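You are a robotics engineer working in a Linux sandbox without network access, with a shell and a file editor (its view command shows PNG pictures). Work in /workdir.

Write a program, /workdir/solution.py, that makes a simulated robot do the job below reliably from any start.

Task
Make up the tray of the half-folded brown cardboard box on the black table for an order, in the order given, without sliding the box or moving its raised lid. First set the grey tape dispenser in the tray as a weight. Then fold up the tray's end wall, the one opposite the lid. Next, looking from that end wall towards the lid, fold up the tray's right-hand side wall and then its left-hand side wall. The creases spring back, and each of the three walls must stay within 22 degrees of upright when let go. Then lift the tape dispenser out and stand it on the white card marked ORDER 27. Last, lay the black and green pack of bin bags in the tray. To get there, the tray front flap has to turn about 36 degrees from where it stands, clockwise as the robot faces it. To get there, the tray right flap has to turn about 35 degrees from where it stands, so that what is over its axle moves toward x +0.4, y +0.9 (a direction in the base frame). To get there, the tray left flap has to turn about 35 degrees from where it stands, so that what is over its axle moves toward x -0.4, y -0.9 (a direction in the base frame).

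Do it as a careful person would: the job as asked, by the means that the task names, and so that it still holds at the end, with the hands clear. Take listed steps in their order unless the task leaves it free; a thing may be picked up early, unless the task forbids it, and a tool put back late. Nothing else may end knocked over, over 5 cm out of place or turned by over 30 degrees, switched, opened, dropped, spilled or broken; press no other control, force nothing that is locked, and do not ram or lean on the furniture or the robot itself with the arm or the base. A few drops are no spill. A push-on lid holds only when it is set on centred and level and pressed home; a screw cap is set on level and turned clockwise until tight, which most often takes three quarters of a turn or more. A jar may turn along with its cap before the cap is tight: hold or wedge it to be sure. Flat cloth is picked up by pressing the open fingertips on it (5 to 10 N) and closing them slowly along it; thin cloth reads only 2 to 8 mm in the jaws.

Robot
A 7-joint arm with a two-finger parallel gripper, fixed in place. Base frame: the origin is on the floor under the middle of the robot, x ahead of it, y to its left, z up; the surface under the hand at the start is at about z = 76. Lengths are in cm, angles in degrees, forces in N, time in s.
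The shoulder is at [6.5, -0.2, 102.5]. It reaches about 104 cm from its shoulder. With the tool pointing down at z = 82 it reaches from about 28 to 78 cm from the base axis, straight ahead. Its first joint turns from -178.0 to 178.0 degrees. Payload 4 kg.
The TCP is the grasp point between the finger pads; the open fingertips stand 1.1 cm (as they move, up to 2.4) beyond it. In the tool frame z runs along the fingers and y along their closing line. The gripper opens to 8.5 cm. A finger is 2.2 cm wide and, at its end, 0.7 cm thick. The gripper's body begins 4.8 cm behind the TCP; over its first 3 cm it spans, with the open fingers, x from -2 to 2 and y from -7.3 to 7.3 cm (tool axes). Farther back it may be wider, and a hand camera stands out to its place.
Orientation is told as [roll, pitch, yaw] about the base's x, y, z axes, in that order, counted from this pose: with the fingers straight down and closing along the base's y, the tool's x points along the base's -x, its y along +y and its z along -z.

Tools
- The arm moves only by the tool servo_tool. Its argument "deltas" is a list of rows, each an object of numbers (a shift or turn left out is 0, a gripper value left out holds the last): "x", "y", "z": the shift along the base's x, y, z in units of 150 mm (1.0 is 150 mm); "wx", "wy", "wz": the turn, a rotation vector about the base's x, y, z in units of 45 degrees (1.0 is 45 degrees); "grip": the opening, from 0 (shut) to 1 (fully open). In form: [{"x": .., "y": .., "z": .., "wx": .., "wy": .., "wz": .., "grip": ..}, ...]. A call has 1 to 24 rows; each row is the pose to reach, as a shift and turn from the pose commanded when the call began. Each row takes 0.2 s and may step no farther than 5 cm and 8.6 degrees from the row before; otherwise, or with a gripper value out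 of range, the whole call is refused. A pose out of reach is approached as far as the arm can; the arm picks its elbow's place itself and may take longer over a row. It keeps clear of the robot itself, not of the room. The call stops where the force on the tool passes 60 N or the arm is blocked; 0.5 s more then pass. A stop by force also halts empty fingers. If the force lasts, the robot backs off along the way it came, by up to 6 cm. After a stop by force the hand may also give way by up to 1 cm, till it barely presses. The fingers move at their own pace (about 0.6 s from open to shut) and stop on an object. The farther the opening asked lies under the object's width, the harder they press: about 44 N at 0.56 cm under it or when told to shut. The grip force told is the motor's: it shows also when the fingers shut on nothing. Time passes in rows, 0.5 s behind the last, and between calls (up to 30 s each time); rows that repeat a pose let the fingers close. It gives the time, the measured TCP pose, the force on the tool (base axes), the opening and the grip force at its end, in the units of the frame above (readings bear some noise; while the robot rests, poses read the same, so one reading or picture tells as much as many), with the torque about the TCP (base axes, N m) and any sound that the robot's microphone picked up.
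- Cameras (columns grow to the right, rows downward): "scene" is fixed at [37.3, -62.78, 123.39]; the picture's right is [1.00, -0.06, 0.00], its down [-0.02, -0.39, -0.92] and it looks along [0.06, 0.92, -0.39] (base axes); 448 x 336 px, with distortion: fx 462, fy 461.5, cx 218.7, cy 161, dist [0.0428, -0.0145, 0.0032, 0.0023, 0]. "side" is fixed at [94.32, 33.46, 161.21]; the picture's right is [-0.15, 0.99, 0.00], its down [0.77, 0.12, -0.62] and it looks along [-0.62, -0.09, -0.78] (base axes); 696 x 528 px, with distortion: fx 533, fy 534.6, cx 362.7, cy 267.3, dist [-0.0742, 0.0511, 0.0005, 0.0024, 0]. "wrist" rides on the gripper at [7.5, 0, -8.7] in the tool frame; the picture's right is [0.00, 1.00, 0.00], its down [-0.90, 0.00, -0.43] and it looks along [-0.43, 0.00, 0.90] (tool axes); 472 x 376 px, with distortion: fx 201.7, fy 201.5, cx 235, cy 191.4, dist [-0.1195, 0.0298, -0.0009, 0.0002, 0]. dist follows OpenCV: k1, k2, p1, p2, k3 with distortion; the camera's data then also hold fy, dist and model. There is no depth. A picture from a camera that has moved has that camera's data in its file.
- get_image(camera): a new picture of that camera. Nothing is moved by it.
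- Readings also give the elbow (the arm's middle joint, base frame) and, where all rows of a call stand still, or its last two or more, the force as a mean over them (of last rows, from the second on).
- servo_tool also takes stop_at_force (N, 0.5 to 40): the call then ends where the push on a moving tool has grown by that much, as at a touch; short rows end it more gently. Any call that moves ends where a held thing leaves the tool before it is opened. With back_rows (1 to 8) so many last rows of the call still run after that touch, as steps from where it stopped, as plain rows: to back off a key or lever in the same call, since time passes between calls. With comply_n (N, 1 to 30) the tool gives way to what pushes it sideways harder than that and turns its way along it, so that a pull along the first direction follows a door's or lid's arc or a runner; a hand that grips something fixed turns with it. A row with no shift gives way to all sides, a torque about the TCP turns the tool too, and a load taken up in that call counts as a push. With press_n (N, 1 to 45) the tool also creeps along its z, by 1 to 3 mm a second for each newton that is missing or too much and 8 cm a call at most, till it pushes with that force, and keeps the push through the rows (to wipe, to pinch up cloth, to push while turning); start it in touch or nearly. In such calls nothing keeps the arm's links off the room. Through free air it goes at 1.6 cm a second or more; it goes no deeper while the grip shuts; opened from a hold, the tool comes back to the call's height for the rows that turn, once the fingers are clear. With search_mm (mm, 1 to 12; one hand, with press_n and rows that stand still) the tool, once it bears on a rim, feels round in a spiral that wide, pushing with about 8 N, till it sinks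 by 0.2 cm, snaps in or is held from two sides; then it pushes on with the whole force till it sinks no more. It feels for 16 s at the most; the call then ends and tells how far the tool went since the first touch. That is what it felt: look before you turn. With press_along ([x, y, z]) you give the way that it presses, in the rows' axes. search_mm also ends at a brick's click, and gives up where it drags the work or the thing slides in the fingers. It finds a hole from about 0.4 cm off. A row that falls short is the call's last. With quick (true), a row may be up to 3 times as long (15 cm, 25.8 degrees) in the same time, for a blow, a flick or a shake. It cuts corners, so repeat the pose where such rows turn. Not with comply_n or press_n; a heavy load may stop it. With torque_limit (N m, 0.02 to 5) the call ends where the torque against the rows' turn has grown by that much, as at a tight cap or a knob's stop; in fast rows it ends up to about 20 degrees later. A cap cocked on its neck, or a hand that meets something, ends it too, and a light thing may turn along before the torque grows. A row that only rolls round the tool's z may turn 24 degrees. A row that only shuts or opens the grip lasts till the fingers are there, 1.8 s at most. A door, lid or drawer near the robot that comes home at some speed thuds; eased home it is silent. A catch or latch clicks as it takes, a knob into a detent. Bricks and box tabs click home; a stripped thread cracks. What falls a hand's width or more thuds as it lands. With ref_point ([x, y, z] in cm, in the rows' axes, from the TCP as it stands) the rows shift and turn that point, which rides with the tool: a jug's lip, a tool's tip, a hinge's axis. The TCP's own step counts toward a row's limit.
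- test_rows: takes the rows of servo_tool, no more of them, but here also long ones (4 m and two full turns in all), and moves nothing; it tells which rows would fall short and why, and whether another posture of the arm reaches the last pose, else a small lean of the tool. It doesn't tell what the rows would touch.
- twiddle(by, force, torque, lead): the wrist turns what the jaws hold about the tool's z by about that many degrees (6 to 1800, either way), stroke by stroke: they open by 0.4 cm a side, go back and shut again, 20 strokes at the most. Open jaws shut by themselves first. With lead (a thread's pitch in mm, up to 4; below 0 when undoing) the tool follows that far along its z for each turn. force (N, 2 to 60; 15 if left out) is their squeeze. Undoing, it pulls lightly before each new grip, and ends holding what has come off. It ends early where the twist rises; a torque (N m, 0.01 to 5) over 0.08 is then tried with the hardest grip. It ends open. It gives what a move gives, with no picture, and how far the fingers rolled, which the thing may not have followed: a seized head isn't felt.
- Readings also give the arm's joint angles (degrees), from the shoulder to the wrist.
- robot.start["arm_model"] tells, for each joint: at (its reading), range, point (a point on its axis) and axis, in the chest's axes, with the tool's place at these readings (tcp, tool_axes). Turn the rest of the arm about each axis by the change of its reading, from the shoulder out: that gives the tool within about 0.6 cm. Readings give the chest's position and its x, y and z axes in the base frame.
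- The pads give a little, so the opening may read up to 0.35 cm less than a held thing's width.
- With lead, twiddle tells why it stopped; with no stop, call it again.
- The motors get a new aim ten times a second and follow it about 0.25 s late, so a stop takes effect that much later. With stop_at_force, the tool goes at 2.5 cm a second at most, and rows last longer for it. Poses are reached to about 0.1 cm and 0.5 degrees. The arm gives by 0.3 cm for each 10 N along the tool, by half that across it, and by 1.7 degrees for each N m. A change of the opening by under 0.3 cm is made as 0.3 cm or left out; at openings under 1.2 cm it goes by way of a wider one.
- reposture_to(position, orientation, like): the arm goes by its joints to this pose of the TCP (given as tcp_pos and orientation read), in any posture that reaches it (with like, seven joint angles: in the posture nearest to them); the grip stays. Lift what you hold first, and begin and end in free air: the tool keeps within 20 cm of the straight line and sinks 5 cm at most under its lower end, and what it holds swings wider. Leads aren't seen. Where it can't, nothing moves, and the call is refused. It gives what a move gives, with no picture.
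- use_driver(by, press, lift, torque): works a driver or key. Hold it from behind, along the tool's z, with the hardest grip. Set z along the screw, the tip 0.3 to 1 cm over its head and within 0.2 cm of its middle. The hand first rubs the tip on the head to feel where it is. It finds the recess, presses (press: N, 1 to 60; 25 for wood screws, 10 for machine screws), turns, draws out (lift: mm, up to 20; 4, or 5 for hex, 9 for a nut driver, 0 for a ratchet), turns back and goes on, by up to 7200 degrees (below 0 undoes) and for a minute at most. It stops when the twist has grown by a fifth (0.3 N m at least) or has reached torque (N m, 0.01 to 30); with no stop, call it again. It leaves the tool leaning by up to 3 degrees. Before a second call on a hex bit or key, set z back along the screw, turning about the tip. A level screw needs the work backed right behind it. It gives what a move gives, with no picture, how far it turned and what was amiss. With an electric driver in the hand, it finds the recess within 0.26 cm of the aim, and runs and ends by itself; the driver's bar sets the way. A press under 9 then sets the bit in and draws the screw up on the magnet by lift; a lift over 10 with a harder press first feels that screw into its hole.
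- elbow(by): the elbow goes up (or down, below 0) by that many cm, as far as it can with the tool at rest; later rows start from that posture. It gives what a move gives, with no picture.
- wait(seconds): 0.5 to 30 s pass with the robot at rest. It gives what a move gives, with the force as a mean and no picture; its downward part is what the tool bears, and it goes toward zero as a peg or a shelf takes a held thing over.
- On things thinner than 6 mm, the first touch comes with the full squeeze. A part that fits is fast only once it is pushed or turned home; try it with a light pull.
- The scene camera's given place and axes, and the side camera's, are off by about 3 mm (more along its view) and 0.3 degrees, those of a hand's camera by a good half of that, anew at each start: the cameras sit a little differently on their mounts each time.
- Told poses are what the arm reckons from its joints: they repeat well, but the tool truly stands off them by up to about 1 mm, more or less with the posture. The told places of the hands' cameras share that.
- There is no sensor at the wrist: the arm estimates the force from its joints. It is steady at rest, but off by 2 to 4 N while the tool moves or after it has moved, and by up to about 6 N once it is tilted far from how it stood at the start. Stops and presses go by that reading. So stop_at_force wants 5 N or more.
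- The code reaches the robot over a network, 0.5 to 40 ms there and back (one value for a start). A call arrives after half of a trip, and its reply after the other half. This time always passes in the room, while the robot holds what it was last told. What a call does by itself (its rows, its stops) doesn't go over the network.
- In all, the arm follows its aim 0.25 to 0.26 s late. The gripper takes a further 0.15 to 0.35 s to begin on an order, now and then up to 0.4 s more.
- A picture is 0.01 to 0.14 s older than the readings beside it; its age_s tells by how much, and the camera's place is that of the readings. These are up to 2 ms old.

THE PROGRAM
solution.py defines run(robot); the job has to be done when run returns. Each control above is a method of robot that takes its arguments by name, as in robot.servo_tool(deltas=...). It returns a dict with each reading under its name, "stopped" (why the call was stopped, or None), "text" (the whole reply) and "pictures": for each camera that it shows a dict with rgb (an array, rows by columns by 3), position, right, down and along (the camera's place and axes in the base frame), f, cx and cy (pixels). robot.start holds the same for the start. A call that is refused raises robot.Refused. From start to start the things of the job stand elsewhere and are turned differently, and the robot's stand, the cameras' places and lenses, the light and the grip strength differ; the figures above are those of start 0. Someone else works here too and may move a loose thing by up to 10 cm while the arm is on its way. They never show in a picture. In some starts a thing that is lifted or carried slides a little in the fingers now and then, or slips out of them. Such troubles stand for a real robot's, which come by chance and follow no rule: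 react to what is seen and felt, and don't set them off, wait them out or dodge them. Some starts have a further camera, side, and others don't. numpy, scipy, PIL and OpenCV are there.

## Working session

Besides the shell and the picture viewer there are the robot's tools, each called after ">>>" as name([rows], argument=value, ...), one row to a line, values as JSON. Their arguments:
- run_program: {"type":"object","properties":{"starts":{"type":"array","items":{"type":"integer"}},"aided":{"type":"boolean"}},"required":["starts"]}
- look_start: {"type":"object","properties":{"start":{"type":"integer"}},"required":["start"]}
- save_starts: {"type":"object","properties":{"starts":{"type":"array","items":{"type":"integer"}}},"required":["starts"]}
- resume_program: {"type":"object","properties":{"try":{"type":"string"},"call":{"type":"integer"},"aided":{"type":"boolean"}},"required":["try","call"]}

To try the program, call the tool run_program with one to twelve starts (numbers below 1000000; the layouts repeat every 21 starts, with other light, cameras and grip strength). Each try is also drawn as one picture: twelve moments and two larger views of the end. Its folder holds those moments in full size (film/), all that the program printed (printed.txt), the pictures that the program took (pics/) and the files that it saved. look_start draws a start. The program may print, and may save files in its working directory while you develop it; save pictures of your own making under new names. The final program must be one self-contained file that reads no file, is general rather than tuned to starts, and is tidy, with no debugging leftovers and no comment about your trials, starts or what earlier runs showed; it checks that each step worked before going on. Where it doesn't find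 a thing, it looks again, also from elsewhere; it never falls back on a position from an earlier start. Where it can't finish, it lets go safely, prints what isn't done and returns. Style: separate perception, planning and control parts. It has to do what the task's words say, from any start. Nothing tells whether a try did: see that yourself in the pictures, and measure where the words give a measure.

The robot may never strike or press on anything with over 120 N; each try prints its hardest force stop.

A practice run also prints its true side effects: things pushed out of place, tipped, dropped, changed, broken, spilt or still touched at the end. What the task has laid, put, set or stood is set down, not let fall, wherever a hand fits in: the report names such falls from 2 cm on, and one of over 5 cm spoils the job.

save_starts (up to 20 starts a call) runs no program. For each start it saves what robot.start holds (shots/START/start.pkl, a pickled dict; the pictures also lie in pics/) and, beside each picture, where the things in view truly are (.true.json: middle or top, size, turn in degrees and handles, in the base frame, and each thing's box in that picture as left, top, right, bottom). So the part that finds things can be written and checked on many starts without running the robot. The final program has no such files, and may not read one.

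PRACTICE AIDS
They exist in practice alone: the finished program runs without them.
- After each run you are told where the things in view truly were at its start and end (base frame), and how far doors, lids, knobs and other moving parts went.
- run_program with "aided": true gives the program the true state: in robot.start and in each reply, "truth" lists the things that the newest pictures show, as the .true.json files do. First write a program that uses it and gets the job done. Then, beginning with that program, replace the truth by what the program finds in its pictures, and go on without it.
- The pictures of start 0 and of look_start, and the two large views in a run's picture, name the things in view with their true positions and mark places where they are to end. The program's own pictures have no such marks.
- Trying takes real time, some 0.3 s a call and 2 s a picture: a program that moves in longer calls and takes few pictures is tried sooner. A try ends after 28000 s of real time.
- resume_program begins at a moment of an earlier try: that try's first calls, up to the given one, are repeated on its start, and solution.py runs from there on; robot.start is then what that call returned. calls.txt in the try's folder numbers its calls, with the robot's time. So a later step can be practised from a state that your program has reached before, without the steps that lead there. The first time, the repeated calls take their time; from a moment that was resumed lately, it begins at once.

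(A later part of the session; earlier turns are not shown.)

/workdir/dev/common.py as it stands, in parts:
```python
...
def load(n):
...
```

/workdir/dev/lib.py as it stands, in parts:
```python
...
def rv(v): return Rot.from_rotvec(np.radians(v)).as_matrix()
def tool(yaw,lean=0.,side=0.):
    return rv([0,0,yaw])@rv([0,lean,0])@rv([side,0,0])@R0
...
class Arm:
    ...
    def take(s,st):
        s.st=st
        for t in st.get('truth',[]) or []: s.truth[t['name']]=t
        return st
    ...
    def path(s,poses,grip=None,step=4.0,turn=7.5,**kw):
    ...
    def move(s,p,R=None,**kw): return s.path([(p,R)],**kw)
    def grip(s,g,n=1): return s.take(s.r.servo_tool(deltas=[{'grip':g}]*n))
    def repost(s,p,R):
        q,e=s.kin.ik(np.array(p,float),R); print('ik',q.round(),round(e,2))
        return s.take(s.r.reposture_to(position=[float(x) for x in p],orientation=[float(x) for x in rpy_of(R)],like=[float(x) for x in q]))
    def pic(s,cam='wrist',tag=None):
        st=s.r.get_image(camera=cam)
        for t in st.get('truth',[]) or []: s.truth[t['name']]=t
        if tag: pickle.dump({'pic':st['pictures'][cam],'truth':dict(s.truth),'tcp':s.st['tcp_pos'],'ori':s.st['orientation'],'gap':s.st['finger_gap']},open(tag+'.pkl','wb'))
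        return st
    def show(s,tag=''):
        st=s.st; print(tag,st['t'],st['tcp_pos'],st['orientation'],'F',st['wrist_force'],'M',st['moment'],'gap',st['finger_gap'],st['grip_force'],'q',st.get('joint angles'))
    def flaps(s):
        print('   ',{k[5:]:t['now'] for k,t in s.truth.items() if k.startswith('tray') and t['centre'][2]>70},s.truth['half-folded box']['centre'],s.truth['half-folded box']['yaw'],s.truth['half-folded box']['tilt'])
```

>>> run_program(starts=[0], aided=true)

```text
start 0: the program ran to its end; ended at 31 s after 23 calls; force stops 0; side effects: none; picture: runs/003_start0/film.png
truly, at the start (base frame, cm): tape dispenser middle [64.3, -0.7, 79.6], turned 45.0 degrees; half-folded box middle [44.5, 23.3, 76.1], turned -25.0 degrees; tray front flap middle [32.5, 29.0, 78.4], turned to 54.0 degrees (shut 90.0, open 0.0); tray right flap middle [38.9, 12.5, 78.4], turned to 55.0 degrees (shut 90.0, open 0.0); tray left flap middle [49.3, 34.6, 78.4], turned to 55.0 degrees (shut 90.0, open 0.0); order card middle [20.5, 41.7, 76.1], turned 45.0 degrees; roll of bin bags middle [22.7, 62.2, 78.6], turned 45.0 degrees; tray left corner tab middle [37.9, 38.6, 79.7], turned to 64.0 degrees (shut 90.0, open 0.0); tray right corner tab middle [28.8, 19.0, 79.8], turned to 81.0 degrees (shut 90.0, open 0.0); kitchen roll pack middle [59.7, 60.1, 106.0], turned -46.0 degrees; box lid middle [-5.2, 71.4, 106.5], turned to -0.0 degrees (shut 0.0, open 98.0); takeaway box middle [-5.5, 71.2, 104.6], turned -138.0 degrees; box lid middle [-5.4, 71.9, 100.1], turned to -0.0 degrees (shut 0.0, open 98.0); lid left corner tab middle [65.1, 25.8, 100.7], turned to 85.4 degrees (shut 85.0, open 0.0); takeaway box middle [-5.7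, 71.7, 98.2], turned -139.0 degrees; kitchen roll pack middle [45.0, 74.0, 86.0], turned -40.0 degrees
truly, at the end (base frame, cm): tape dispenser middle [64.3, -0.7, 79.6], turned 45.0 degrees; half-folded box middle [44.5, 23.3, 76.1], turned -25.0 degrees; tray front flap middle [32.5, 29.0, 78.4], turned to 54.0 degrees (shut 90.0, open 0.0); tray right flap middle [38.9, 12.5, 78.4], turned to 55.0 degrees (shut 90.0, open 0.0); tray left flap middle [49.3, 34.6, 78.4], turned to 55.0 degrees (shut 90.0, open 0.0); order card middle [20.5, 41.7, 76.1], turned 45.0 degrees; roll of bin bags middle [22.7, 62.2, 78.6], turned 45.0 degrees; cardboard disc middle [80.8, -9.2, 76.1], turned -45.0 degrees; cardboard disc middle [80.3, -11.1, 76.1], turned -45.0 degrees; cardboard scrap middle [77.1, -16.1, 76.1], turned -45.0 degrees; cardboard scrap middle [81.7, -7.8, 76.1], turned -45.0 degrees; cardboard disc middle [82.6, -9.3, 76.1], turned -45.0 degrees; rubber ball middle [88.4, -7.0, 78.2], turned -93.0 degrees; lid right flap middle [54.6, 5.1, 88.5], turned to 73.0 degrees (shut 73.0, open 0.0); cardboard disc middle [86.5, -12.7, 76.1], turned -45.0 degrees; phone middle [86.5, 0.0, 76.5], turned -38.0 degrees
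truly, parts that move: tray front flap turns from 90 (shut) to 0 (open) degrees: 54 at the start, 54 to 54 on the way, 54 at the end; tray right flap turns from 90 (shut) to 0 (open) degrees: 55 at the start, 55 to 55 on the way, 55 at the end; tray left flap turns from 90 (shut) to 0 (open) degrees: 55 at the start, 55 to 55 on the way, 55 at the end; tray left corner tab turns from 90 (shut) to 0 (open) degrees: 64 at the start, 64 to 64 on the way, 64 at the end; tray right corner tab turns from 90 (shut) to 0 (open) degrees: 81 at the start, 81 to 81 on the way, 81 at the end; box lid turns from 0 (shut) to 98 (open) degrees: -0 at the start, -0 to -0 on the way, -0 at the end; box lid turns from 0 (shut) to 98 (open) degrees: -0 at the start, -0 to -0 on the way, -0 at the end; lid left corner tab turns from 85 (shut) to 0 (open) degrees: 85.4 at the start, 85.4 to 85.4 on the way, 85.4 at the end
, 'takeaway box', 'box lid', 'lid left corner tab', 'takeaway box', 'kitchen roll pack']
t: 1.0
tcp_pos: [23.56, 39.48, 112.53]
orientation: [0.1, -0.1, 0.1]
wrist_force: [-0.9, -1.6, -1.7]
moment: [0.16, -0.04, -0.24]
finger_gap: 8.53
grip_force: 0.1
joint angles: [64.3, 16.2, -2.3, 72.8, 0.7, 90.9, 113.6]
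elbow: [11.61, 10.3, 142.9]
joints allow a turn about the tool's z of: [290.0, -70.0]
chest position: [0.01, 0.01, 102.48]
chest axes: [[1.0, 0.0, 0.0], [0.0, 1.0, -0.0001], [0.0, 0.0001, 1.0]]
['stopped', 'text', 't', 'tcp_pos', 'orientation', 'wrist_force', 'moment', 'finger_gap', 'grip_force', 'joint angles', 'elbow', "joints allow a turn about the tool's z of", 'chest position', 'chest axes', 'truth', 'pictures'] []
ik [ 25.  24.  -3.  61. -11. 104. 125.] 0.0
t: 3.4
tcp_pos: [41.55, 25.26, 113.99]
orientation: [0.2, 15.0, -24.7]
wrist_force: [-2.0, 0.7, -1.9]
moment: [-0.12, -0.13, -0.25]
finger_gap: 8.53
grip_force: 0.1
joint angles: [24.8, 23.6, -3.6, 61.4, -10.9, 103.9, 125.2]
elbow: [21.5, 6.6, 141.11]
chest position: [0.01, 0.01, 102.48]
chest axes: [[1.0, -0.0001, 0.0], [0.0001, 1.0, 0.0], [0.0, 0.0, 1.0]]
['stopped', 'text', 't', 'tcp_pos', 'orientation', 'wrist_force', 'moment', 'finger_gap', 'grip_force', 'joint angles', 'elbow', 'chest position', 'chest axes', 'truth', 'pictures']
taken
['stopped', 'text', 'taken', 'truth', 'pictures']
 5.0 [44.38, 23.29, 95.98] [-0.2, 0.2, -25.1] F [-0.1, 1.6, -0.1] M [-0.13, 0.17, -0.07] gap 8.53 0.1 q [28.7, 23.9, -3.3, 92.7, 1.4, 63.8, 122.6]
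ik [ 74.  46.   1.  38.  -1.  96. -29.] 0.0
 14.6 [22.68, 59.19, 104.03] [0.1, -0.1, -135.0] F [-1.2, -1.4, -0.9] M [0.22, -0.06, -0.3] gap 8.53 0.0 q [74.8, 46.1, 2.2, 37.8, -1.5, 96.3, -28.5]
 16.1 [22.71, 62.2, 89.97] [0.2, -0.2, -135.0] F [0.5, -1.3, 0.1] M [0.28, 0.04, -0.23] gap 8.53 0.0 q [75.5, 53.4, 1.6, 48.8, -1.3, 78.1, -29.2]
 19.0 [25.74, 59.2, 90.03] [-0.3, 0.0, -44.7] F [0.5, -0.2, -0.4] M [0.01, 0.08, -0.11] gap 8.53 0.1 q [64.0, 51.6, -18.4, 55.0, 14.7, 75.6, 55.8]
ik [ -3.  42.   1.  30.  -1. 107.  49.] 0.01
 24.4 [64.34, -3.76, 111.99] [-0.4, 0.1, -135.1] F [0.2, -0.2, -0.2] M [0.09, 0.08, -0.23] gap 8.53 0.1 q [-3.8, 42.9, 0.8, 29.3, -0.9, 108.0, 48.9]
 26.6 [65.34, -4.65, 91.93] [-0.3, 0.0, -135.1] F [0.6, -0.4, 1.2] M [0.06, 0.25, -0.21] gap 8.53 0.0 q [-4.8, 44.9, -0.2, 62.6, -0.1, 72.7, 49.7]
 30.6 [71.36, -7.65, 89.97] [0.3, -0.3, 134.9] F [-1.1, -1.3, 0.0] M [0.13, -0.15, -0.16] gap 8.53 0.1 q [-1.3, 56.4, 16.9, 43.3, -14.1, 82.1, -32.2]
```

```bash
cd /workdir; ls runs/003_start0 runs/003_start0/*/; cat runs/003_start0/calls.txt | head -30 | cut -c1-200; python3 -c "
import pickle,cv2,numpy as np
ims=[]
for t in ['box1','box2','bag1','bag2','bag3','dis1','dis2','dis3']:
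    import glob
    d=pickle.load(open(glob.glob('runs/003_start0/**/'+t+'.pkl',recursive=True)[0],'rb'))
    ims.append(cv2.resize(d['pic']['rgb'][...,::-1],None,fx=2,fy=2,interpolation=cv2.INTER_CUBIC))
cv2.imwrite('view/a.png',np.vstack([np.hstack(ims[:2]),np.hstack(ims[3:5])]))
cv2.imwrite('view/b.png',np.vstack([np.hstack([ims[2],ims[5]]),np.hstack(ims[6:8])]))
"
```

```text
runs/003_start0:
bag1.pkl
bag2.pkl
bag3.pkl
box1.pkl
box2.pkl
calls.txt
dis1.pkl
dis2.pkl
dis3.pkl
film
film.png
pics
printed.txt
scene1.pkl
side1.pkl
solution.py

runs/003_start0/film/:
00_0s.png
01_6s.png
02_6s.png
03_15s.png
04_15s.png
05_21s.png
06_21s.png
07_27s.png
08_27s.png
09_31s.png
10_31s.png
11_31s.png

runs/003_start0/pics/:
000_scene.json
000_scene.png
000_side.json
000_side.png
000_wrist.json
000_wrist.png
003_wrist.json
003_wrist.png
005_wrist.json
005_wrist.png
010_wrist.json
010_wrist.png
012_wrist.json
012_wrist.png
014_wrist.json
014_wrist.png
018_wrist.json
018_wrist.png
022_wrist.json
022_wrist.png
025_wrist.json
025_wrist.png
026_scene.json
026_scene.png
027_side.json
027_side.png
1 1.0 s servo_tool
2 3.4 s reposture_to
3 3.5 s get_image
4 5.0 s servo_tool
5 5.0 s get_image
6 6.5 s servo_tool
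7 14.6 s reposture_to
8 14.6 s get_image
9 16.1 s servo_tool
10 16.1 s get_image
11 19.0 s servo_tool
12 19.0 s get_image
13 20.9 s servo_tool
14 24.4 s reposture_to
15 24.4 s get_image
16 25.1 s servo_tool
17 26.6 s servo_tool
18 26.6 s get_image
19 27.5 s servo_tool
20 30.6 s servo_tool
21 30.6 s get_image
22 30.6 s get_image
23 30.7 s get_image
```

View /workdir/view/a.png

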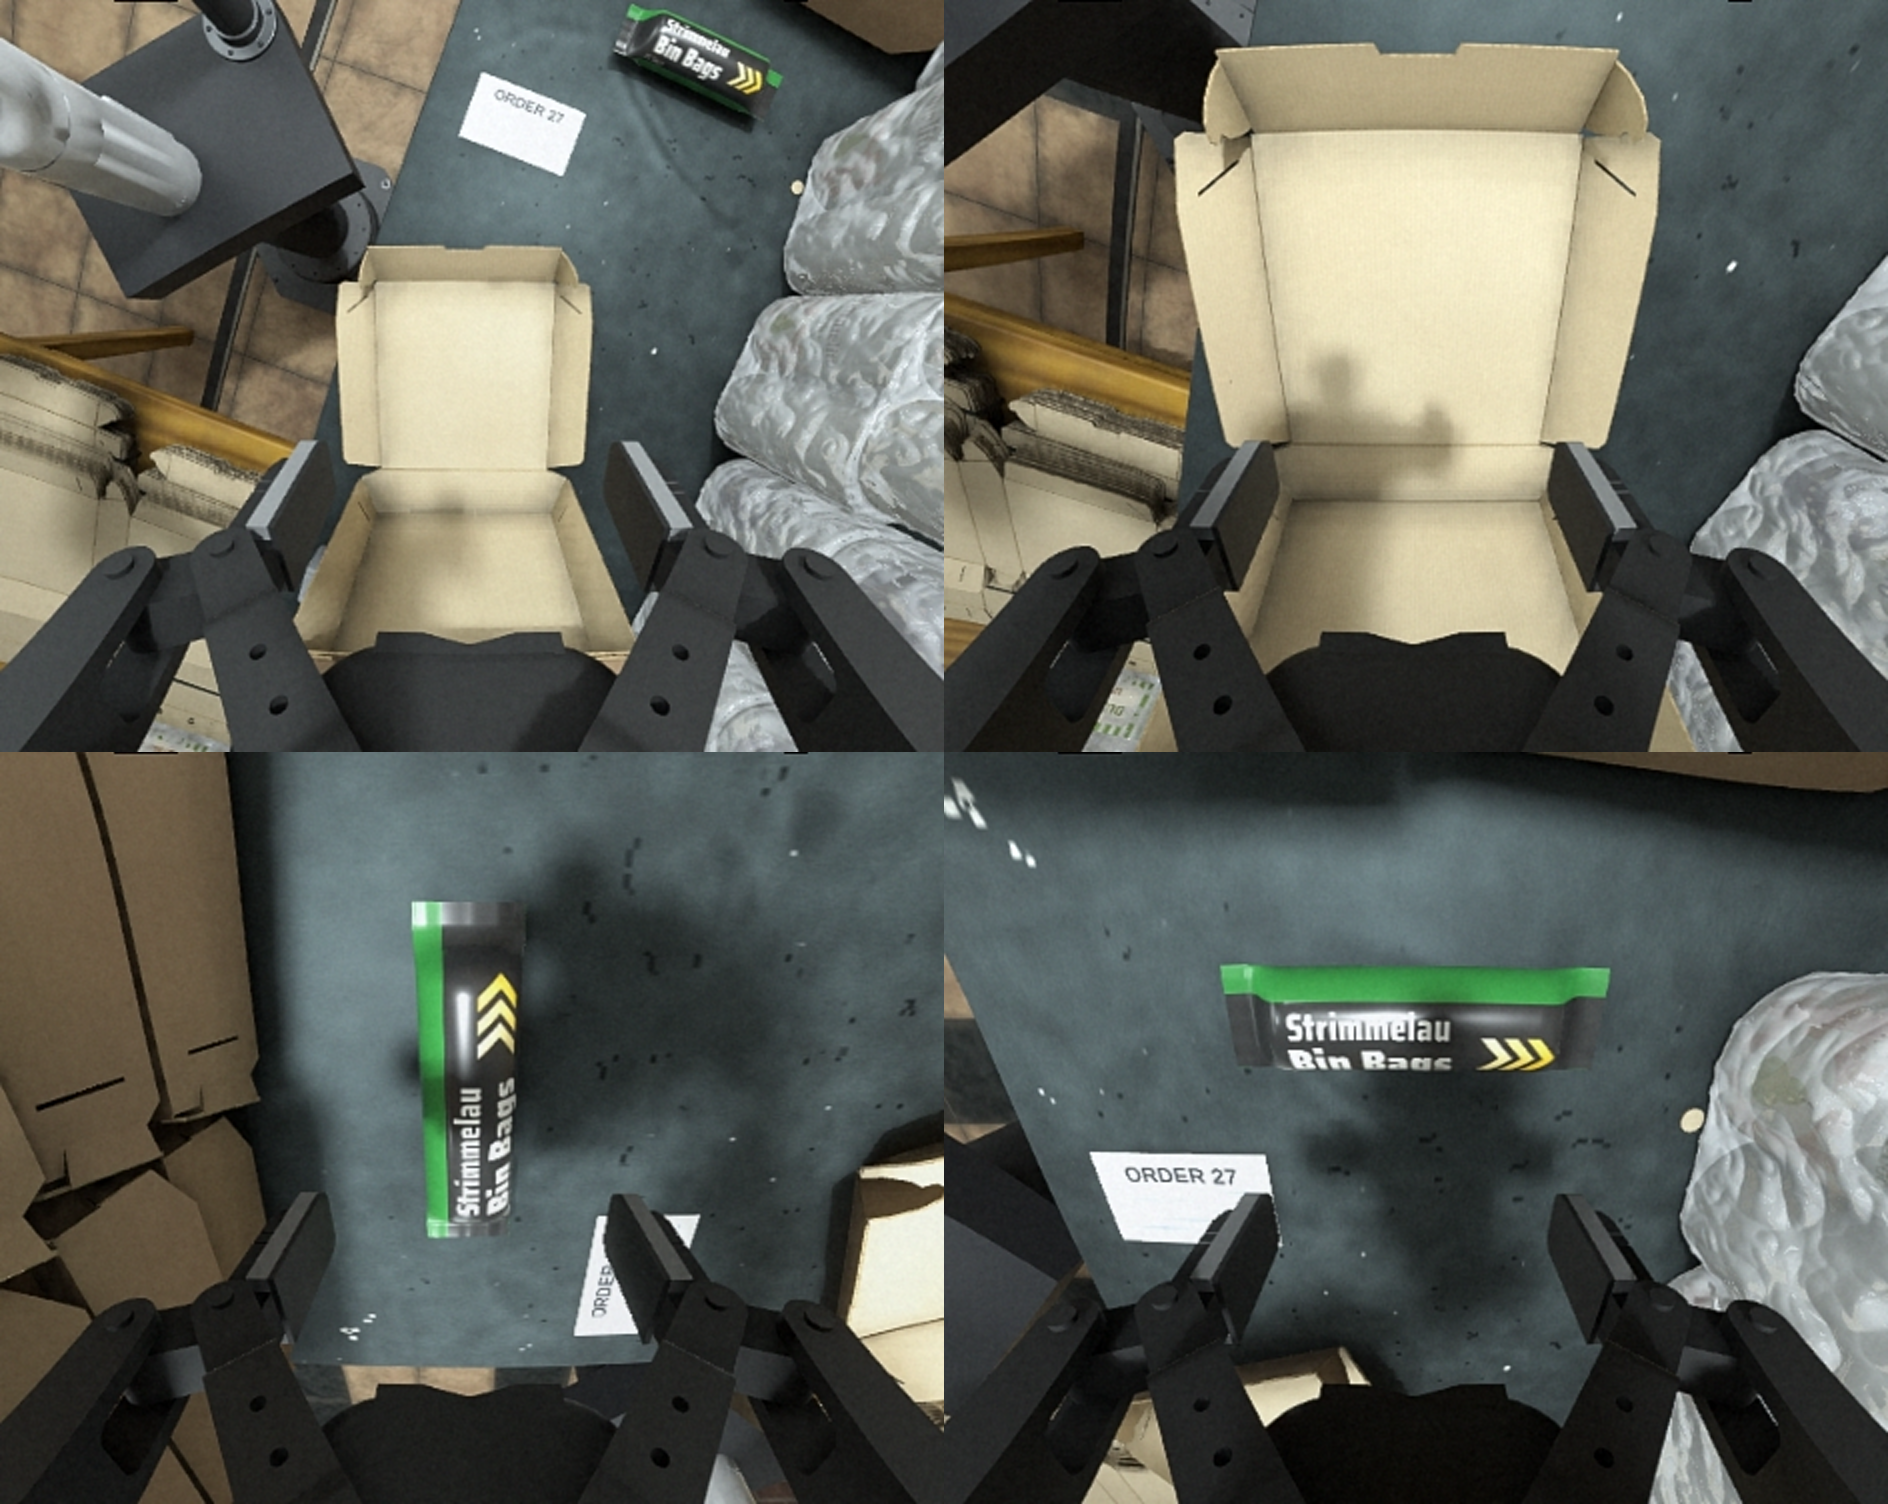

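View /workdir/view/b.png

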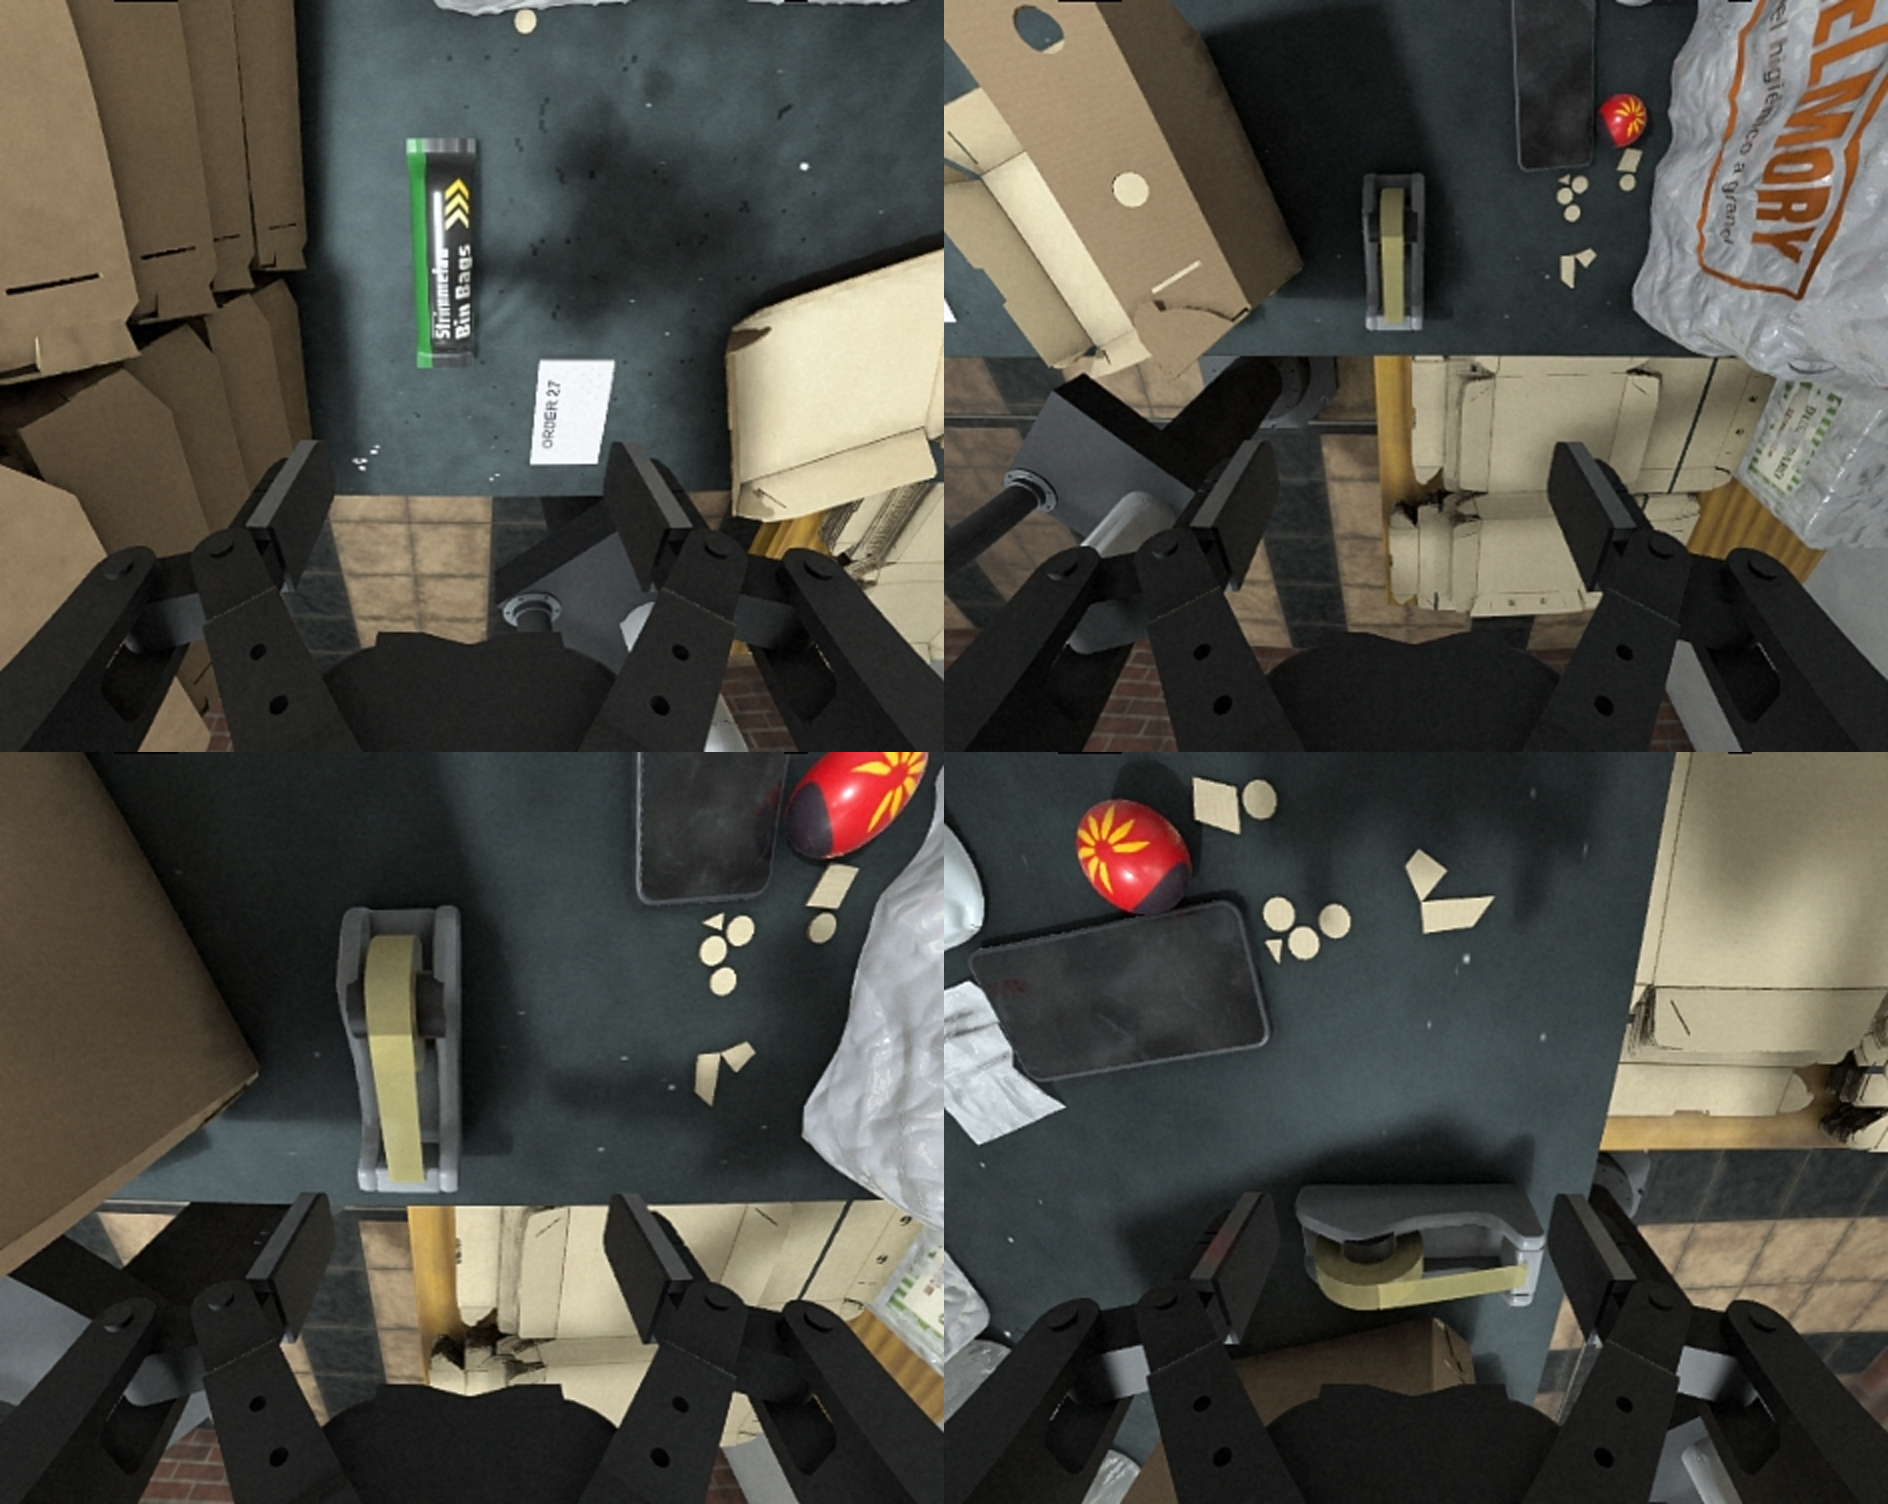

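```bash
cd /workdir; cat > dev/e2.py <<'E'
def run(robot):
    a=Arm(robot)
    T=dict(a.truth)
    B=np.array(T['half-folded box']['centre']); D=np.array(T['tape dispenser']['centre']); by=T['half-folded box']['yaw']
    U=rv([0,0,by])[:,0]; V=rv([0,0,by])[:,1]; Z=np.array([0,0,1.]); O=np.array([B[0],B[1],76.])
    def bx(u,v,z): return O+u*U+v*V+z*Z
    a.move(a.p+[0,0,8])
    a.repost([D[0],D[1]-5,112],tool(-135,0))
    a.move([D[0],D[1]-5,88]); a.move([D[0],D[1],86]); a.show()
    a.move([D[0],D[1],79.0],step=2); a.show(); a.pic(tag='g0')
    a.grip(0); a.show('grip'); a.pic(tag='g1')
    a.move([D[0],D[1],82.0],step=1); a.show('lift'); print(robot.wait(seconds=1)['text']); a.pic(tag='g2'); print(a.truth['tape dispenser'])
    a.path([(bx(28,-24,10),None),(bx(10,-26,11),tool(-80)),(bx(1.5,-15,11),tool(-25)),(bx(1.5,0,11),None)]); a.show(); a.pic(tag='g3'); print(a.truth['tape dispenser'])
    a.move(bx(1.5,0,4.5),step=2); a.show()
    a.move(bx(1.5,0,2.7),step=.5,stop_at_force=6); a.show(); print(a.st['text'])
    a.grip(1); a.move(bx(1.5,0,20)); a.pic(tag='g4'); print(a.truth['tape dispenser']); a.flaps()
    a.move(bx(-17.5,0,14),grip=0); a.show(); a.pic(tag='g5')
    # push the end wall with the shut fingers
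    for ang in [80,90,100,110,120,130]:
        h=3.6
        u=-11.65-h/np.tan(np.radians(ang))-1.1-0.1
        a.move(bx(-17.5,0,h+2.4))
        a.move(bx(u,0,h+2.4),step=1); a.show('push %d'%ang); a.flaps()
        a.move(bx(-17.5,0,h+2.4),step=1); a.flaps()
    a.pic(tag='g6'); a.flaps()
    a.take(robot.wait(seconds=20)); a.flaps()
E
cat dev/lib.py dev/e2.py > solution.py
```

```text
(no output)
```

>>> run_program(starts=[0], aided=true)

```text
start 0: the program ran to its end; ended at 75 s after 41 calls; force stops 0; side effects: none; picture: runs/004_start0/film.png
truly, at the start (base frame, cm): tape dispenser middle [64.3, -0.7, 79.6], turned 45.0 degrees; half-folded box middle [44.5, 23.3, 76.1], turned -25.0 degrees; tray front flap middle [32.5, 29.0, 78.4], turned to 54.0 degrees (shut 90.0, open 0.0); tray right flap middle [38.9, 12.5, 78.4], turned to 55.0 degrees (shut 90.0, open 0.0); tray left flap middle [49.3, 34.6, 78.4], turned to 55.0 degrees (shut 90.0, open 0.0); order card middle [20.5, 41.7, 76.1], turned 45.0 degrees; roll of bin bags middle [22.7, 62.2, 78.6], turned 45.0 degrees; tray left corner tab middle [37.9, 38.6, 79.7], turned to 64.0 degrees (shut 90.0, open 0.0); tray right corner tab middle [28.8, 19.0, 79.8], turned to 81.0 degrees (shut 90.0, open 0.0); kitchen roll pack middle [59.7, 60.1, 106.0], turned -46.0 degrees; box lid middle [-5.2, 71.4, 106.5], turned to -0.0 degrees (shut 0.0, open 98.0); takeaway box middle [-5.5, 71.2, 104.6], turned -138.0 degrees; box lid middle [-5.4, 71.9, 100.1], turned to -0.0 degrees (shut 0.0, open 98.0); lid left corner tab middle [65.1, 25.8, 100.7], turned to 85.4 degrees (shut 85.0, open 0.0); takeaway box middle [-5.7, 71.7, 98.2], turned -139.0 degrees; kitchen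 roll pack middle [45.0, 74.0, 86.0], turned -40.0 degrees
truly, at the end (base frame, cm): tape dispenser middle [45.8, 22.7, 79.8], turned 155.0 degrees; half-folded box middle [44.6, 23.3, 76.1], turned -25.0 degrees; tray front flap middle [35.0, 27.8, 78.7], turned to 112.2 degrees (shut 90.0, open 0.0); tray right flap middle [39.0, 12.5, 78.4], turned to 54.9 degrees (shut 90.0, open 0.0); tray left flap middle [49.3, 34.7, 78.3], turned to 52.3 degrees (shut 90.0, open 0.0); order card middle [20.5, 41.7, 76.1], turned 45.0 degrees; roll of bin bags middle [22.7, 62.2, 78.6], turned 45.0 degrees; tray right corner tab middle [32.1, 17.6, 78.7], turned to 83.3 degrees (shut 90.0, open 0.0); tray left corner tab middle [41.0, 36.9, 78.7], turned to 69.9 degrees (shut 90.0, open 0.0); lid back flap middle [58.0, 17.1, 76.1], turned to 0.0 degrees (shut 98.0, open 0.0); lid right back tab middle [52.7, 5.5, 77.6], turned to 87.7 degrees (shut 88.0, open 0.0); lid left back tab middle [63.4, 28.5, 77.6], turned to 87.7 degrees (shut 88.0, open 0.0); lid right flap middle [54.6, 5.1, 88.5], turned to 73.0 degrees (shut 73.0, open 0.0); lid left flap middle [65.0, 27.3, 88.5], turned to 73.0 degrees (shut 73.0, open 0.0); lid top flap middle [62.3, 15.1, 87.4], turned to 82.0 degrees (shut 82.0, open 0.0); lid front flap middle [61.2, 15.6, 100.0], turned to 74.0 degrees (shut 74.0, open 0.0)
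truly, parts that move: tray front flap turns from 90 (shut) to 0 (open) degrees: 54 at the start, 53.9 to 129.4 on the way, 112.2 at the end; tray right flap turns from 90 (shut) to 0 (open) degrees: 55 at the start, 54.9 to 55 on the way, 54.9 at the end; tray left flap turns from 90 (shut) to 0 (open) degrees: 55 at the start, 52.3 to 55 on the way, 52.3 at the end; tray left corner tab turns from 90 (shut) to 0 (open) degrees: 64 at the start, 64 to 87.7 on the way, 69.9 at the end; tray right corner tab turns from 90 (shut) to 0 (open) degrees: 81 at the start, 81 to 87.8 on the way, 83.3 at the end; box lid turns from 0 (shut) to 98 (open) degrees: -0 at the start, -0 to -0 on the way, -0 at the end; box lid turns from 0 (shut) to 98 (open) degrees: -0 at the start, -0 to -0 on the way, -0 at the end; lid left corner tab turns from 85 (shut) to 0 (open) degrees: 85.4 at the start, 85.4 to 85.4 on the way, 85.4 at the end
0 0
push 90 35.1 [32.82, 28.76, 81.97] [0.0, 0.1, -25.3] F [-1.5, -0.7, -0.3] M [0.14, -0.04, -0.12] gap 0.0 33.9 q [25.5, 34.6, -30.1, 113.8, 27.1, 38.5, 81.9]
    {'front flap': 89.3, 'right flap': 54.9, 'left flap': 54.9, 'left corner tab': 64.0, 'right corner tab': 81.0} [44.5, 23.3, 76.1] -25.0 0
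    {'front flap': 71.4, 'right flap': 54.9, 'left flap': 54.9, 'left corner tab': 64.0, 'right corner tab': 81.0} [44.5, 23.3, 76.1] -25.0 0
push 100 39.0 [33.46, 28.4, 82.05] [0.1, 0.1, -25.3] F [-2.4, 1.8, -0.7] M [-0.33, -0.11, -0.27] gap 0.0 34.0 q [24.2, 34.7, -30.6, 113.5, 27.3, 38.9, 82.8]
    {'front flap': 100.3, 'right flap': 54.9, 'left flap': 54.9, 'left corner tab': 64.0, 'right corner tab': 81.0} [44.5, 23.3, 76.1] -25.0 0
    {'front flap': 82.7, 'right flap': 54.9, 'left flap': 54.9, 'left corner tab': 64.0, 'right corner tab': 81.0} [44.5, 23.3, 76.1] -25.0 0
push 110 43.2 [34.02, 28.13, 82.0] [0.1, 0.1, -25.3] F [-2.8, -0.9, 0.7] M [0.37, -0.19, 0.06] gap 0.0 33.9 q [23.0, 35.0, -30.9, 113.2, 27.7, 39.1, 83.4]
    {'front flap': 110.4, 'right flap': 54.9, 'left flap': 54.2, 'left corner tab': 68.4, 'right corner tab': 81.0} [44.5, 23.3, 76.1] -25.0 0
    {'front flap': 92.9, 'right flap': 54.9, 'left flap': 54.2, 'left corner tab': 66.3, 'right corner tab': 81.0} [44.5, 23.3, 76.1] -25.0 0
push 120 47.5 [34.68, 27.78, 81.96] [0.1, 0.1, -25.3] F [-4.2, 0.6, -1.7] M [0.05, -0.39, -0.26] gap 0.0 34.0 q [22.6, 35.1, -30.3, 112.7, 27.1, 39.2, 85.0]
    {'front flap': 120.3, 'right flap': 54.9, 'left flap': 52.9, 'left corner tab': 78.1, 'right corner tab': 81.0} [44.6, 23.3, 76.1] -25.0 0
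    {'front flap': 103.0, 'right flap': 54.9, 'left flap': 52.9, 'left corner tab': 66.2, 'right corner tab': 81.0} [44.6, 23.3, 76.1] -25.0 0
push 130 52.2 [35.49, 27.51, 82.01] [0.1, 0.2, -25.3] F [-5.3, 3.0, -0.5] M [-0.19, -0.05, -0.21] gap 0.0 33.7 q [21.1, 35.6, -30.9, 111.9, 27.5, 39.9, 85.9]
    {'front flap': 129.4, 'right flap': 54.9, 'left flap': 52.3, 'left corner tab': 87.7, 'right corner tab': 87.8} [44.6, 23.3, 76.1] -25.0 0
    {'front flap': 112.2, 'right flap': 54.9, 'left flap': 52.3, 'left corner tab': 69.9, 'right corner tab': 83.3} [44.6, 23.3, 76.1] -25.0 0
    {'front flap': 112.2, 'right flap': 54.9, 'left flap': 52.3, 'left corner tab': 69.9, 'right corner tab': 83.3} [44.6, 23.3, 76.1] -25.0 0
    {'front flap': 112.2, 'right flap': 54.9, 'left flap': 52.3, 'left corner tab': 69.9, 'right corner tab': 83.3} [44.6, 23.3, 76.1] -25.0 0
```

```bash
cd /workdir; head -c 4500 runs/004_start0/printed.txt; cat runs/004_start0/calls.txt | tr '\n' ';'; cat > dev/sheet.py <<'E'
import sys,pickle,cv2,numpy as np
def sheet(ims,out,cols=3,scale=1.3):
    h,w=ims[0].shape[:2]; ims=[cv2.resize(i,(int(w*scale),int(h*scale)),interpolation=cv2.INTER_CUBIC) for i in ims]
    while len(ims)%cols: ims.append(np.zeros_like(ims[0]))
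    cv2.imwrite(out,np.vstack([np.hstack(ims[i:i+cols]) for i in range(0,len(ims),cols)]))
if __name__=='__main__':
    run=sys.argv[1]; ims=[]
    for t in sys.argv[2:]:
        if t.endswith('.png'): im=cv2.imread(f'{run}/{t}')
        else: im=pickle.load(open(f'{run}/{t}.pkl','rb'))['pic']['rgb'][...,::-1].copy()
        cv2.putText(im,t[-16:],(5,15),0,0.5,(0,255,255),1); ims.append(im)
    sheet(ims,'/workdir/view/a.png',3,500/ims[0].shape[1])
E
python3 dev/sheet.py runs/004_start0 g0 g2 g3 g4 g5 g6
```

```text
ik [ -5.  43.   1.  29.  -1. 108.  51.] 0.01
 7.6 [64.36, -0.77, 85.93] [0.0, -0.1, -134.9] F [-0.8, 0.3, -2.0] M [-0.14, -0.06, -0.13] gap 8.53 0.1 q [-0.9, 46.5, -0.1, 71.1, 0.2, 62.5, 45.8]
 8.9 [64.29, -0.68, 79.03] [-0.1, 0.0, -134.9] F [-0.2, -0.1, 0.5] M [0.02, 0.01, 0.0] gap 8.53 0.0 q [-1.0, 51.7, -0.4, 74.6, 0.3, 53.9, 45.7]
grip 10.7 [64.19, -0.68, 79.05] [-0.1, 0.1, -134.9] F [-1.1, -0.5, 2.9] M [-0.44, 0.24, -0.19] gap 5.81 44.0 q [-1.1, 51.5, -0.4, 75.0, 0.3, 53.6, 45.7]
lift 12.0 [64.37, -0.67, 81.95] [0.0, 0.0, -134.9] F [1.1, -0.7, -7.6] M [0.13, 0.14, -0.16] gap 5.81 43.3 q [-1.1, 49.4, -0.5, 73.4, 0.4, 57.3, 45.6]
t: 13.5
tcp_pos: [64.38, -0.68, 81.97]
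orientation: [0.0, 0.0, -134.9]
wrist_force: [0.8, -0.7, -7.8]
mean force: [0.8, -0.83, -7.74]
moment: [0.17, 0.1, -0.19]
finger_gap: 5.81
grip_force: 43.5
joint angles: [-1.1, 49.3, -0.5, 73.3, 0.4, 57.3, 45.6]
elbow: [37.89, -1.09, 129.9]
chest position: [0.02, 0.01, 102.48]
chest axes: [[1.0, 0.0, -0.0001], [0.0, 1.0, 0.0], [0.0001, 0.0, 1.0]]
{'name': 'tape dispenser', 'centre': [64.4, -0.7, 82.5], 'size': [15.0, 5.8, 7.2], 'yaw': 45.0, 'tilt': 0, 'foot_top_z': [78.9, 86.1]}
 20.1 [45.84, 22.62, 87.02] [0.1, 0.0, -25.4] F [-1.6, 0.0, -5.5] M [0.04, -0.12, -0.16] gap 5.81 43.9 q [9.3, 35.3, -30.8, 98.4, 22.0, 52.3, 105.6]
{'name': 'tape dispenser', 'centre': [45.8, 22.6, 87.6], 'size': [15.0, 5.8, 7.2], 'yaw': 155.0, 'tilt': 0, 'foot_top_z': [84.0, 91.2]}
 22.1 [45.87, 22.7, 80.56] [0.0, 0.0, -25.0] F [-0.2, -0.3, -7.0] M [0.08, 0.04, -0.14] gap 5.81 43.3 q [11.7, 41.5, -27.4, 101.7, 26.4, 43.3, 102.3]
STOPPED stopped in row 4: the force on the tool changed by as much as was asked; the commanded pose now lies on the row's line, as far along as the tool got
 23.6 [45.88, 22.74, 79.26] [0.0, 0.0, -25.0] F [-0.5, -1.0, -6.5] M [0.38, 0.17, -0.17] gap 5.81 43.7 q [12.2, 42.8, -26.7, 102.2, 27.3, 41.5, 101.5]
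t: 23.6
tcp_pos: [45.88, 22.74, 79.26]
orientation: [0.0, 0.0, -25.0]
wrist_force: [-0.5, -1.0, -6.5]
moment: [0.38, 0.17, -0.17]
finger_gap: 5.81
grip_force: 43.7
joint angles: [12.2, 42.8, -26.7, 102.2, 27.3, 41.5, 101.5]
elbow: [33.9, 5.38, 133.49]
joints allow a turn about the tool's z of: [360.0, -100.0]
chest position: [0.02, 0.01, 102.48]
chest axes: [[1.0, 0.0, -0.0001], [0.0, 1.0, 0.0], [0.0001, 0.0, 1.0]]
stopped in row 4: the force on the tool changed by as much as was asked; the commanded pose now lies on the row's line, as far along as the tool got
{'name': 'tape dispenser', 'centre': [45.8, 22.7, 79.8], 'size': [15.0, 5.8, 7.2], 'yaw': 155.0, 'tilt': 0, 'foot_top_z': [76.2, 83.4]}
    {'front flap': 53.9, 'right flap': 55.0, 'left flap': 55.0, 'left corner tab': 64.0, 'right corner tab': 81.0} [44.5, 23.3, 76.1] -25.0 0
 29.0 [28.57, 30.67, 89.92] [0.1, 0.0, -25.3] F [-1.1, -1.1, -0.3] M [0.2, -0.13, -0.11] gap 0.0 35.4 q [26.4, 25.1, -36.6, 110.7, 19.2, 50.3, 81.8]
push 80 31.4 [32.3, 28.97, 81.95] [0.1, 0.1, -25.3] F [-1.4, 0.4, 0.2] M [0.0, -0.15, -0.29] gap 0.0 34.7 q [25.7, 34.6, -30.9, 114.2, 27.8, 38.5, 80.4]
    {'front flap': 82.9, 'right flap': 54.9, 'left flap': 54.9, 'left corner tab': 64.0, 'right corner tab': 81.0} [44.5, 23.3, 76.1] -25.0 0
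    {'front flap': 65.1, 'right flap': 54.9, 'left flap': 54.9, 'left corner tab': 64.0, 'right corner tab': 81.0} [44.5, 23.3, 76.1] -25.0 0
push 90 35.1 [32.82, 28.76, 81.97] [0.0, 0.1, -25.3] F [-1.5, -0.7, -0.3] M [0.14, -0.04, -0.12] gap 0.0 33.9 q [25.5, 34.6, -30.1, 113.8, 27.1, 38.5, 81.9]
    {'front flap': 89.3, 'right flap': 54.9, 'left flap': 54.9, 'left corner tab': 64.0, 'right corner tab': 81.0} [44.5, 23.3, 76.1] -25.0 0
    {'front flap': 71.4, 'right flap': 54.9, 'left flap': 54.9, 'left corner tab': 64.0, 'right corner tab': 81.0} [44.5, 23.3, 76.1] -25.0 0
push 100 39.0 [33.46, 28.4, 82.05] [0.1, 0.1, -25.3] F [-2.4, 1.8, -0.7] M [-0.33, -0.11, -0.27] gap 0.0 34.0 q [24.2, 34.7, -30.6, 113.5, 27.3, 38.9, 82.8]
    {'front flap': 100.3, 'right flap': 54.9, 'left flap': 54.9, 'left corner tab': 64.0, 'right corner tab': 81.0} [44.5, 23.3, 76.1] -25.0 0
    {'front flap': 82.7, 'right flap': 54.9, 'left flap': 54.9, 'left corner tab': 64.0, 'right corner tab': 81.0} [44.5, 23.3, 76.1] -25.0 0
push 110 43.2 [34.02, 28.13, 82.0] [0.1, 0.1, -25.3] F [-2.8, -0.9, 0.7] M [0.37, -0.19, 0.06] gap 0.0 33.9 q [23.0, 35.0, -30.9, 113.2, 27.7, 39.1, 83.4]
    {'front flap': 110.4, 'right flap': 54.9, 'left flap': 54.2, 'left corner tab': 68.4, 'right corner tab': 81.0} [44.5, 1 0.9 s servo_tool;2 5.0 s reposture_to;3 6.7 s servo_tool;4 7.6 s servo_tool;5 8.9 s servo_tool;6 8.9 s get_image;7 10.7 s servo_tool;8 10.7 s get_image;9 12.0 s servo_tool;10 13.5 s wait;11 13.5 s get_image;12 18.2 s servo_tool;13 20.1 s servo_tool;14 20.1 s get_image;15 22.1 s servo_tool;16 23.6 s servo_tool;17 24.7 s servo_tool;18 26.9 s servo_tool;19 26.9 s get_image;20 29.0 s servo_tool;21 29.0 s get_image;22 29.9 s servo_tool;23 31.4 s servo_tool;24 32.9 s servo_tool;25 33.6 s servo_tool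;26 35.1 s servo_tool;27 36.6 s servo_tool;28 37.3 s servo_tool;29 39.0 s servo_tool;30 40.8 s servo_tool;31 41.5 s servo_tool;32 43.2 s servo_tool;33 44.9 s servo_tool;34 45.6 s servo_tool;35 47.5 s servo_tool;36 49.4 s servo_tool;37 50.1 s servo_tool;38 52.2 s servo_tool;39 54.3 s servo_tool;40 54.3 s get_image;41 74.8 s wait;
```

View /workdir/view/a.png

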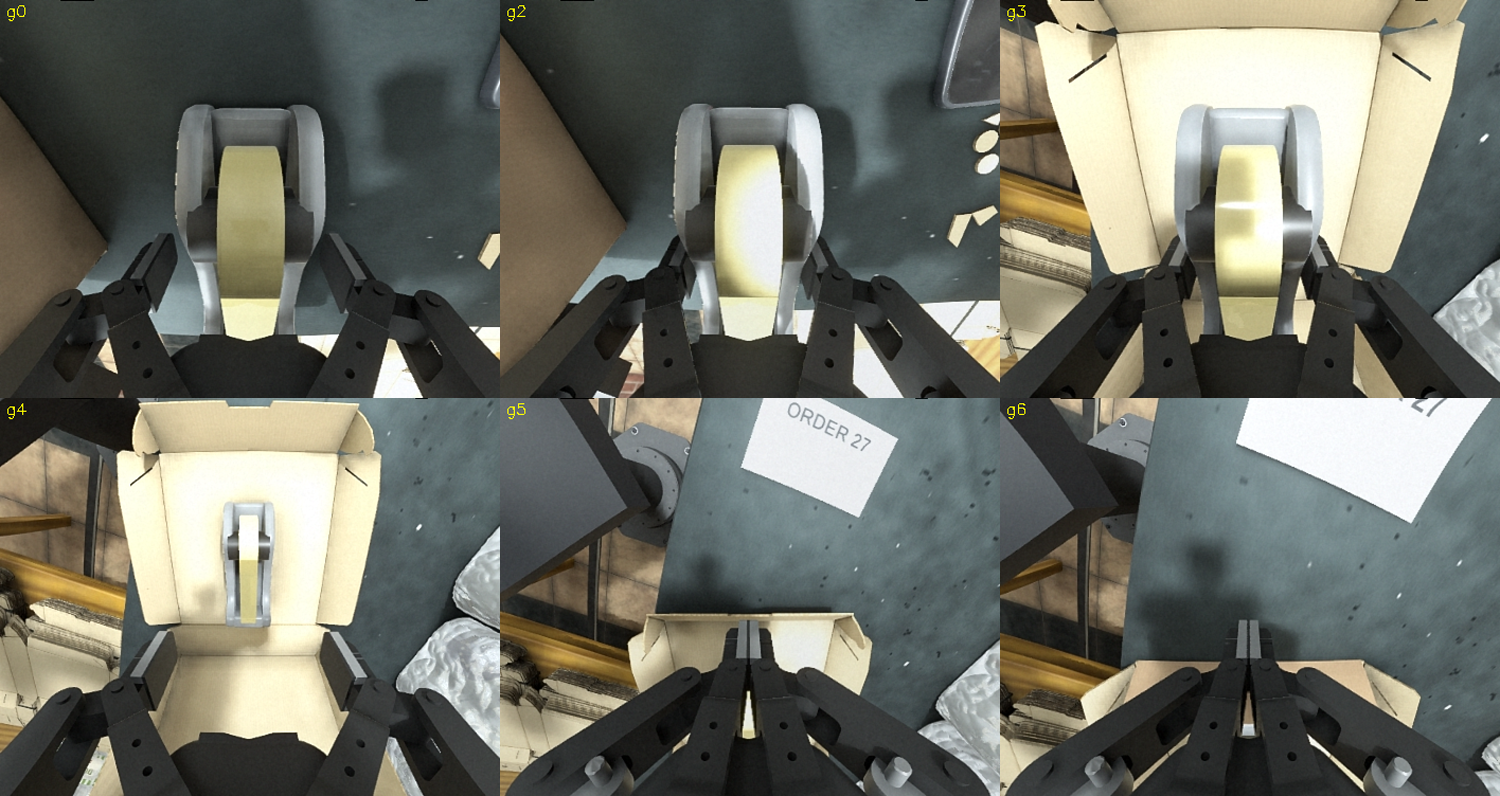

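```bash
cd /workdir; cat > dev/e3.py <<'E'
def run(robot):
    a=Arm(robot)
    B=np.array([44.5,23.35]); by=-25
    U=rv([0,0,by])[:,0]; V=rv([0,0,by])[:,1]; Z=np.array([0,0,1.]); O=np.array([B[0],B[1],76.])
    def bx(u,v,z): return O+u*U+v*V+z*Z
    a.pic('side'); a.flaps()
    h=3.6
    for ang in [105]:
        u=-11.65-h/np.tan(np.radians(ang))-1.1-0.1
        a.move(bx(-17.5,0,h+2.4))
        a.move(bx(u,0,h+2.4),step=1); a.show('push %d'%ang); a.flaps()
        a.move(bx(-17.5,0,h+2.4),step=1); a.flaps()
    for s in (-1,1):
        a.move(a.p*[1,1,0]+[0,0,92]); a.move(bx(-2,16.5*s,16)); a.pic('side')
        for ang in [80,90,95,100,105,110]:
            v=s*(10.6+h/np.tan(np.radians(ang))+0.7+0.1)
            a.move(bx(-2,16.5*s,h+2.4))
            a.move(bx(-2,v,h+2.4),step=1); a.show('push %d'%ang); a.flaps()
            a.move(bx(-2,16.5*s,h+2.4),step=1); a.flaps()
    a.move(a.p*[1,1,0]+[0,0,96]); a.move(bx(0,0,20),grip=1); a.pic(tag='f1');a.pic('side',tag='f2');a.pic('scene',tag='f3')
E
sed -i "s/def show(s,tag=''):/def show(s,tag=''):/; s/,'q',st.get('joint angles'))/)/; s/print('   ',{k\[5:\]:t\['now'\] for k,t in s.truth.items()/print('   ',{k[5:-5]:t['now'] for k,t in sorted(s.truth.items())/" dev/lib.py
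cat dev/lib.py dev/e3.py > solution.py
```

```text
(no output)
```

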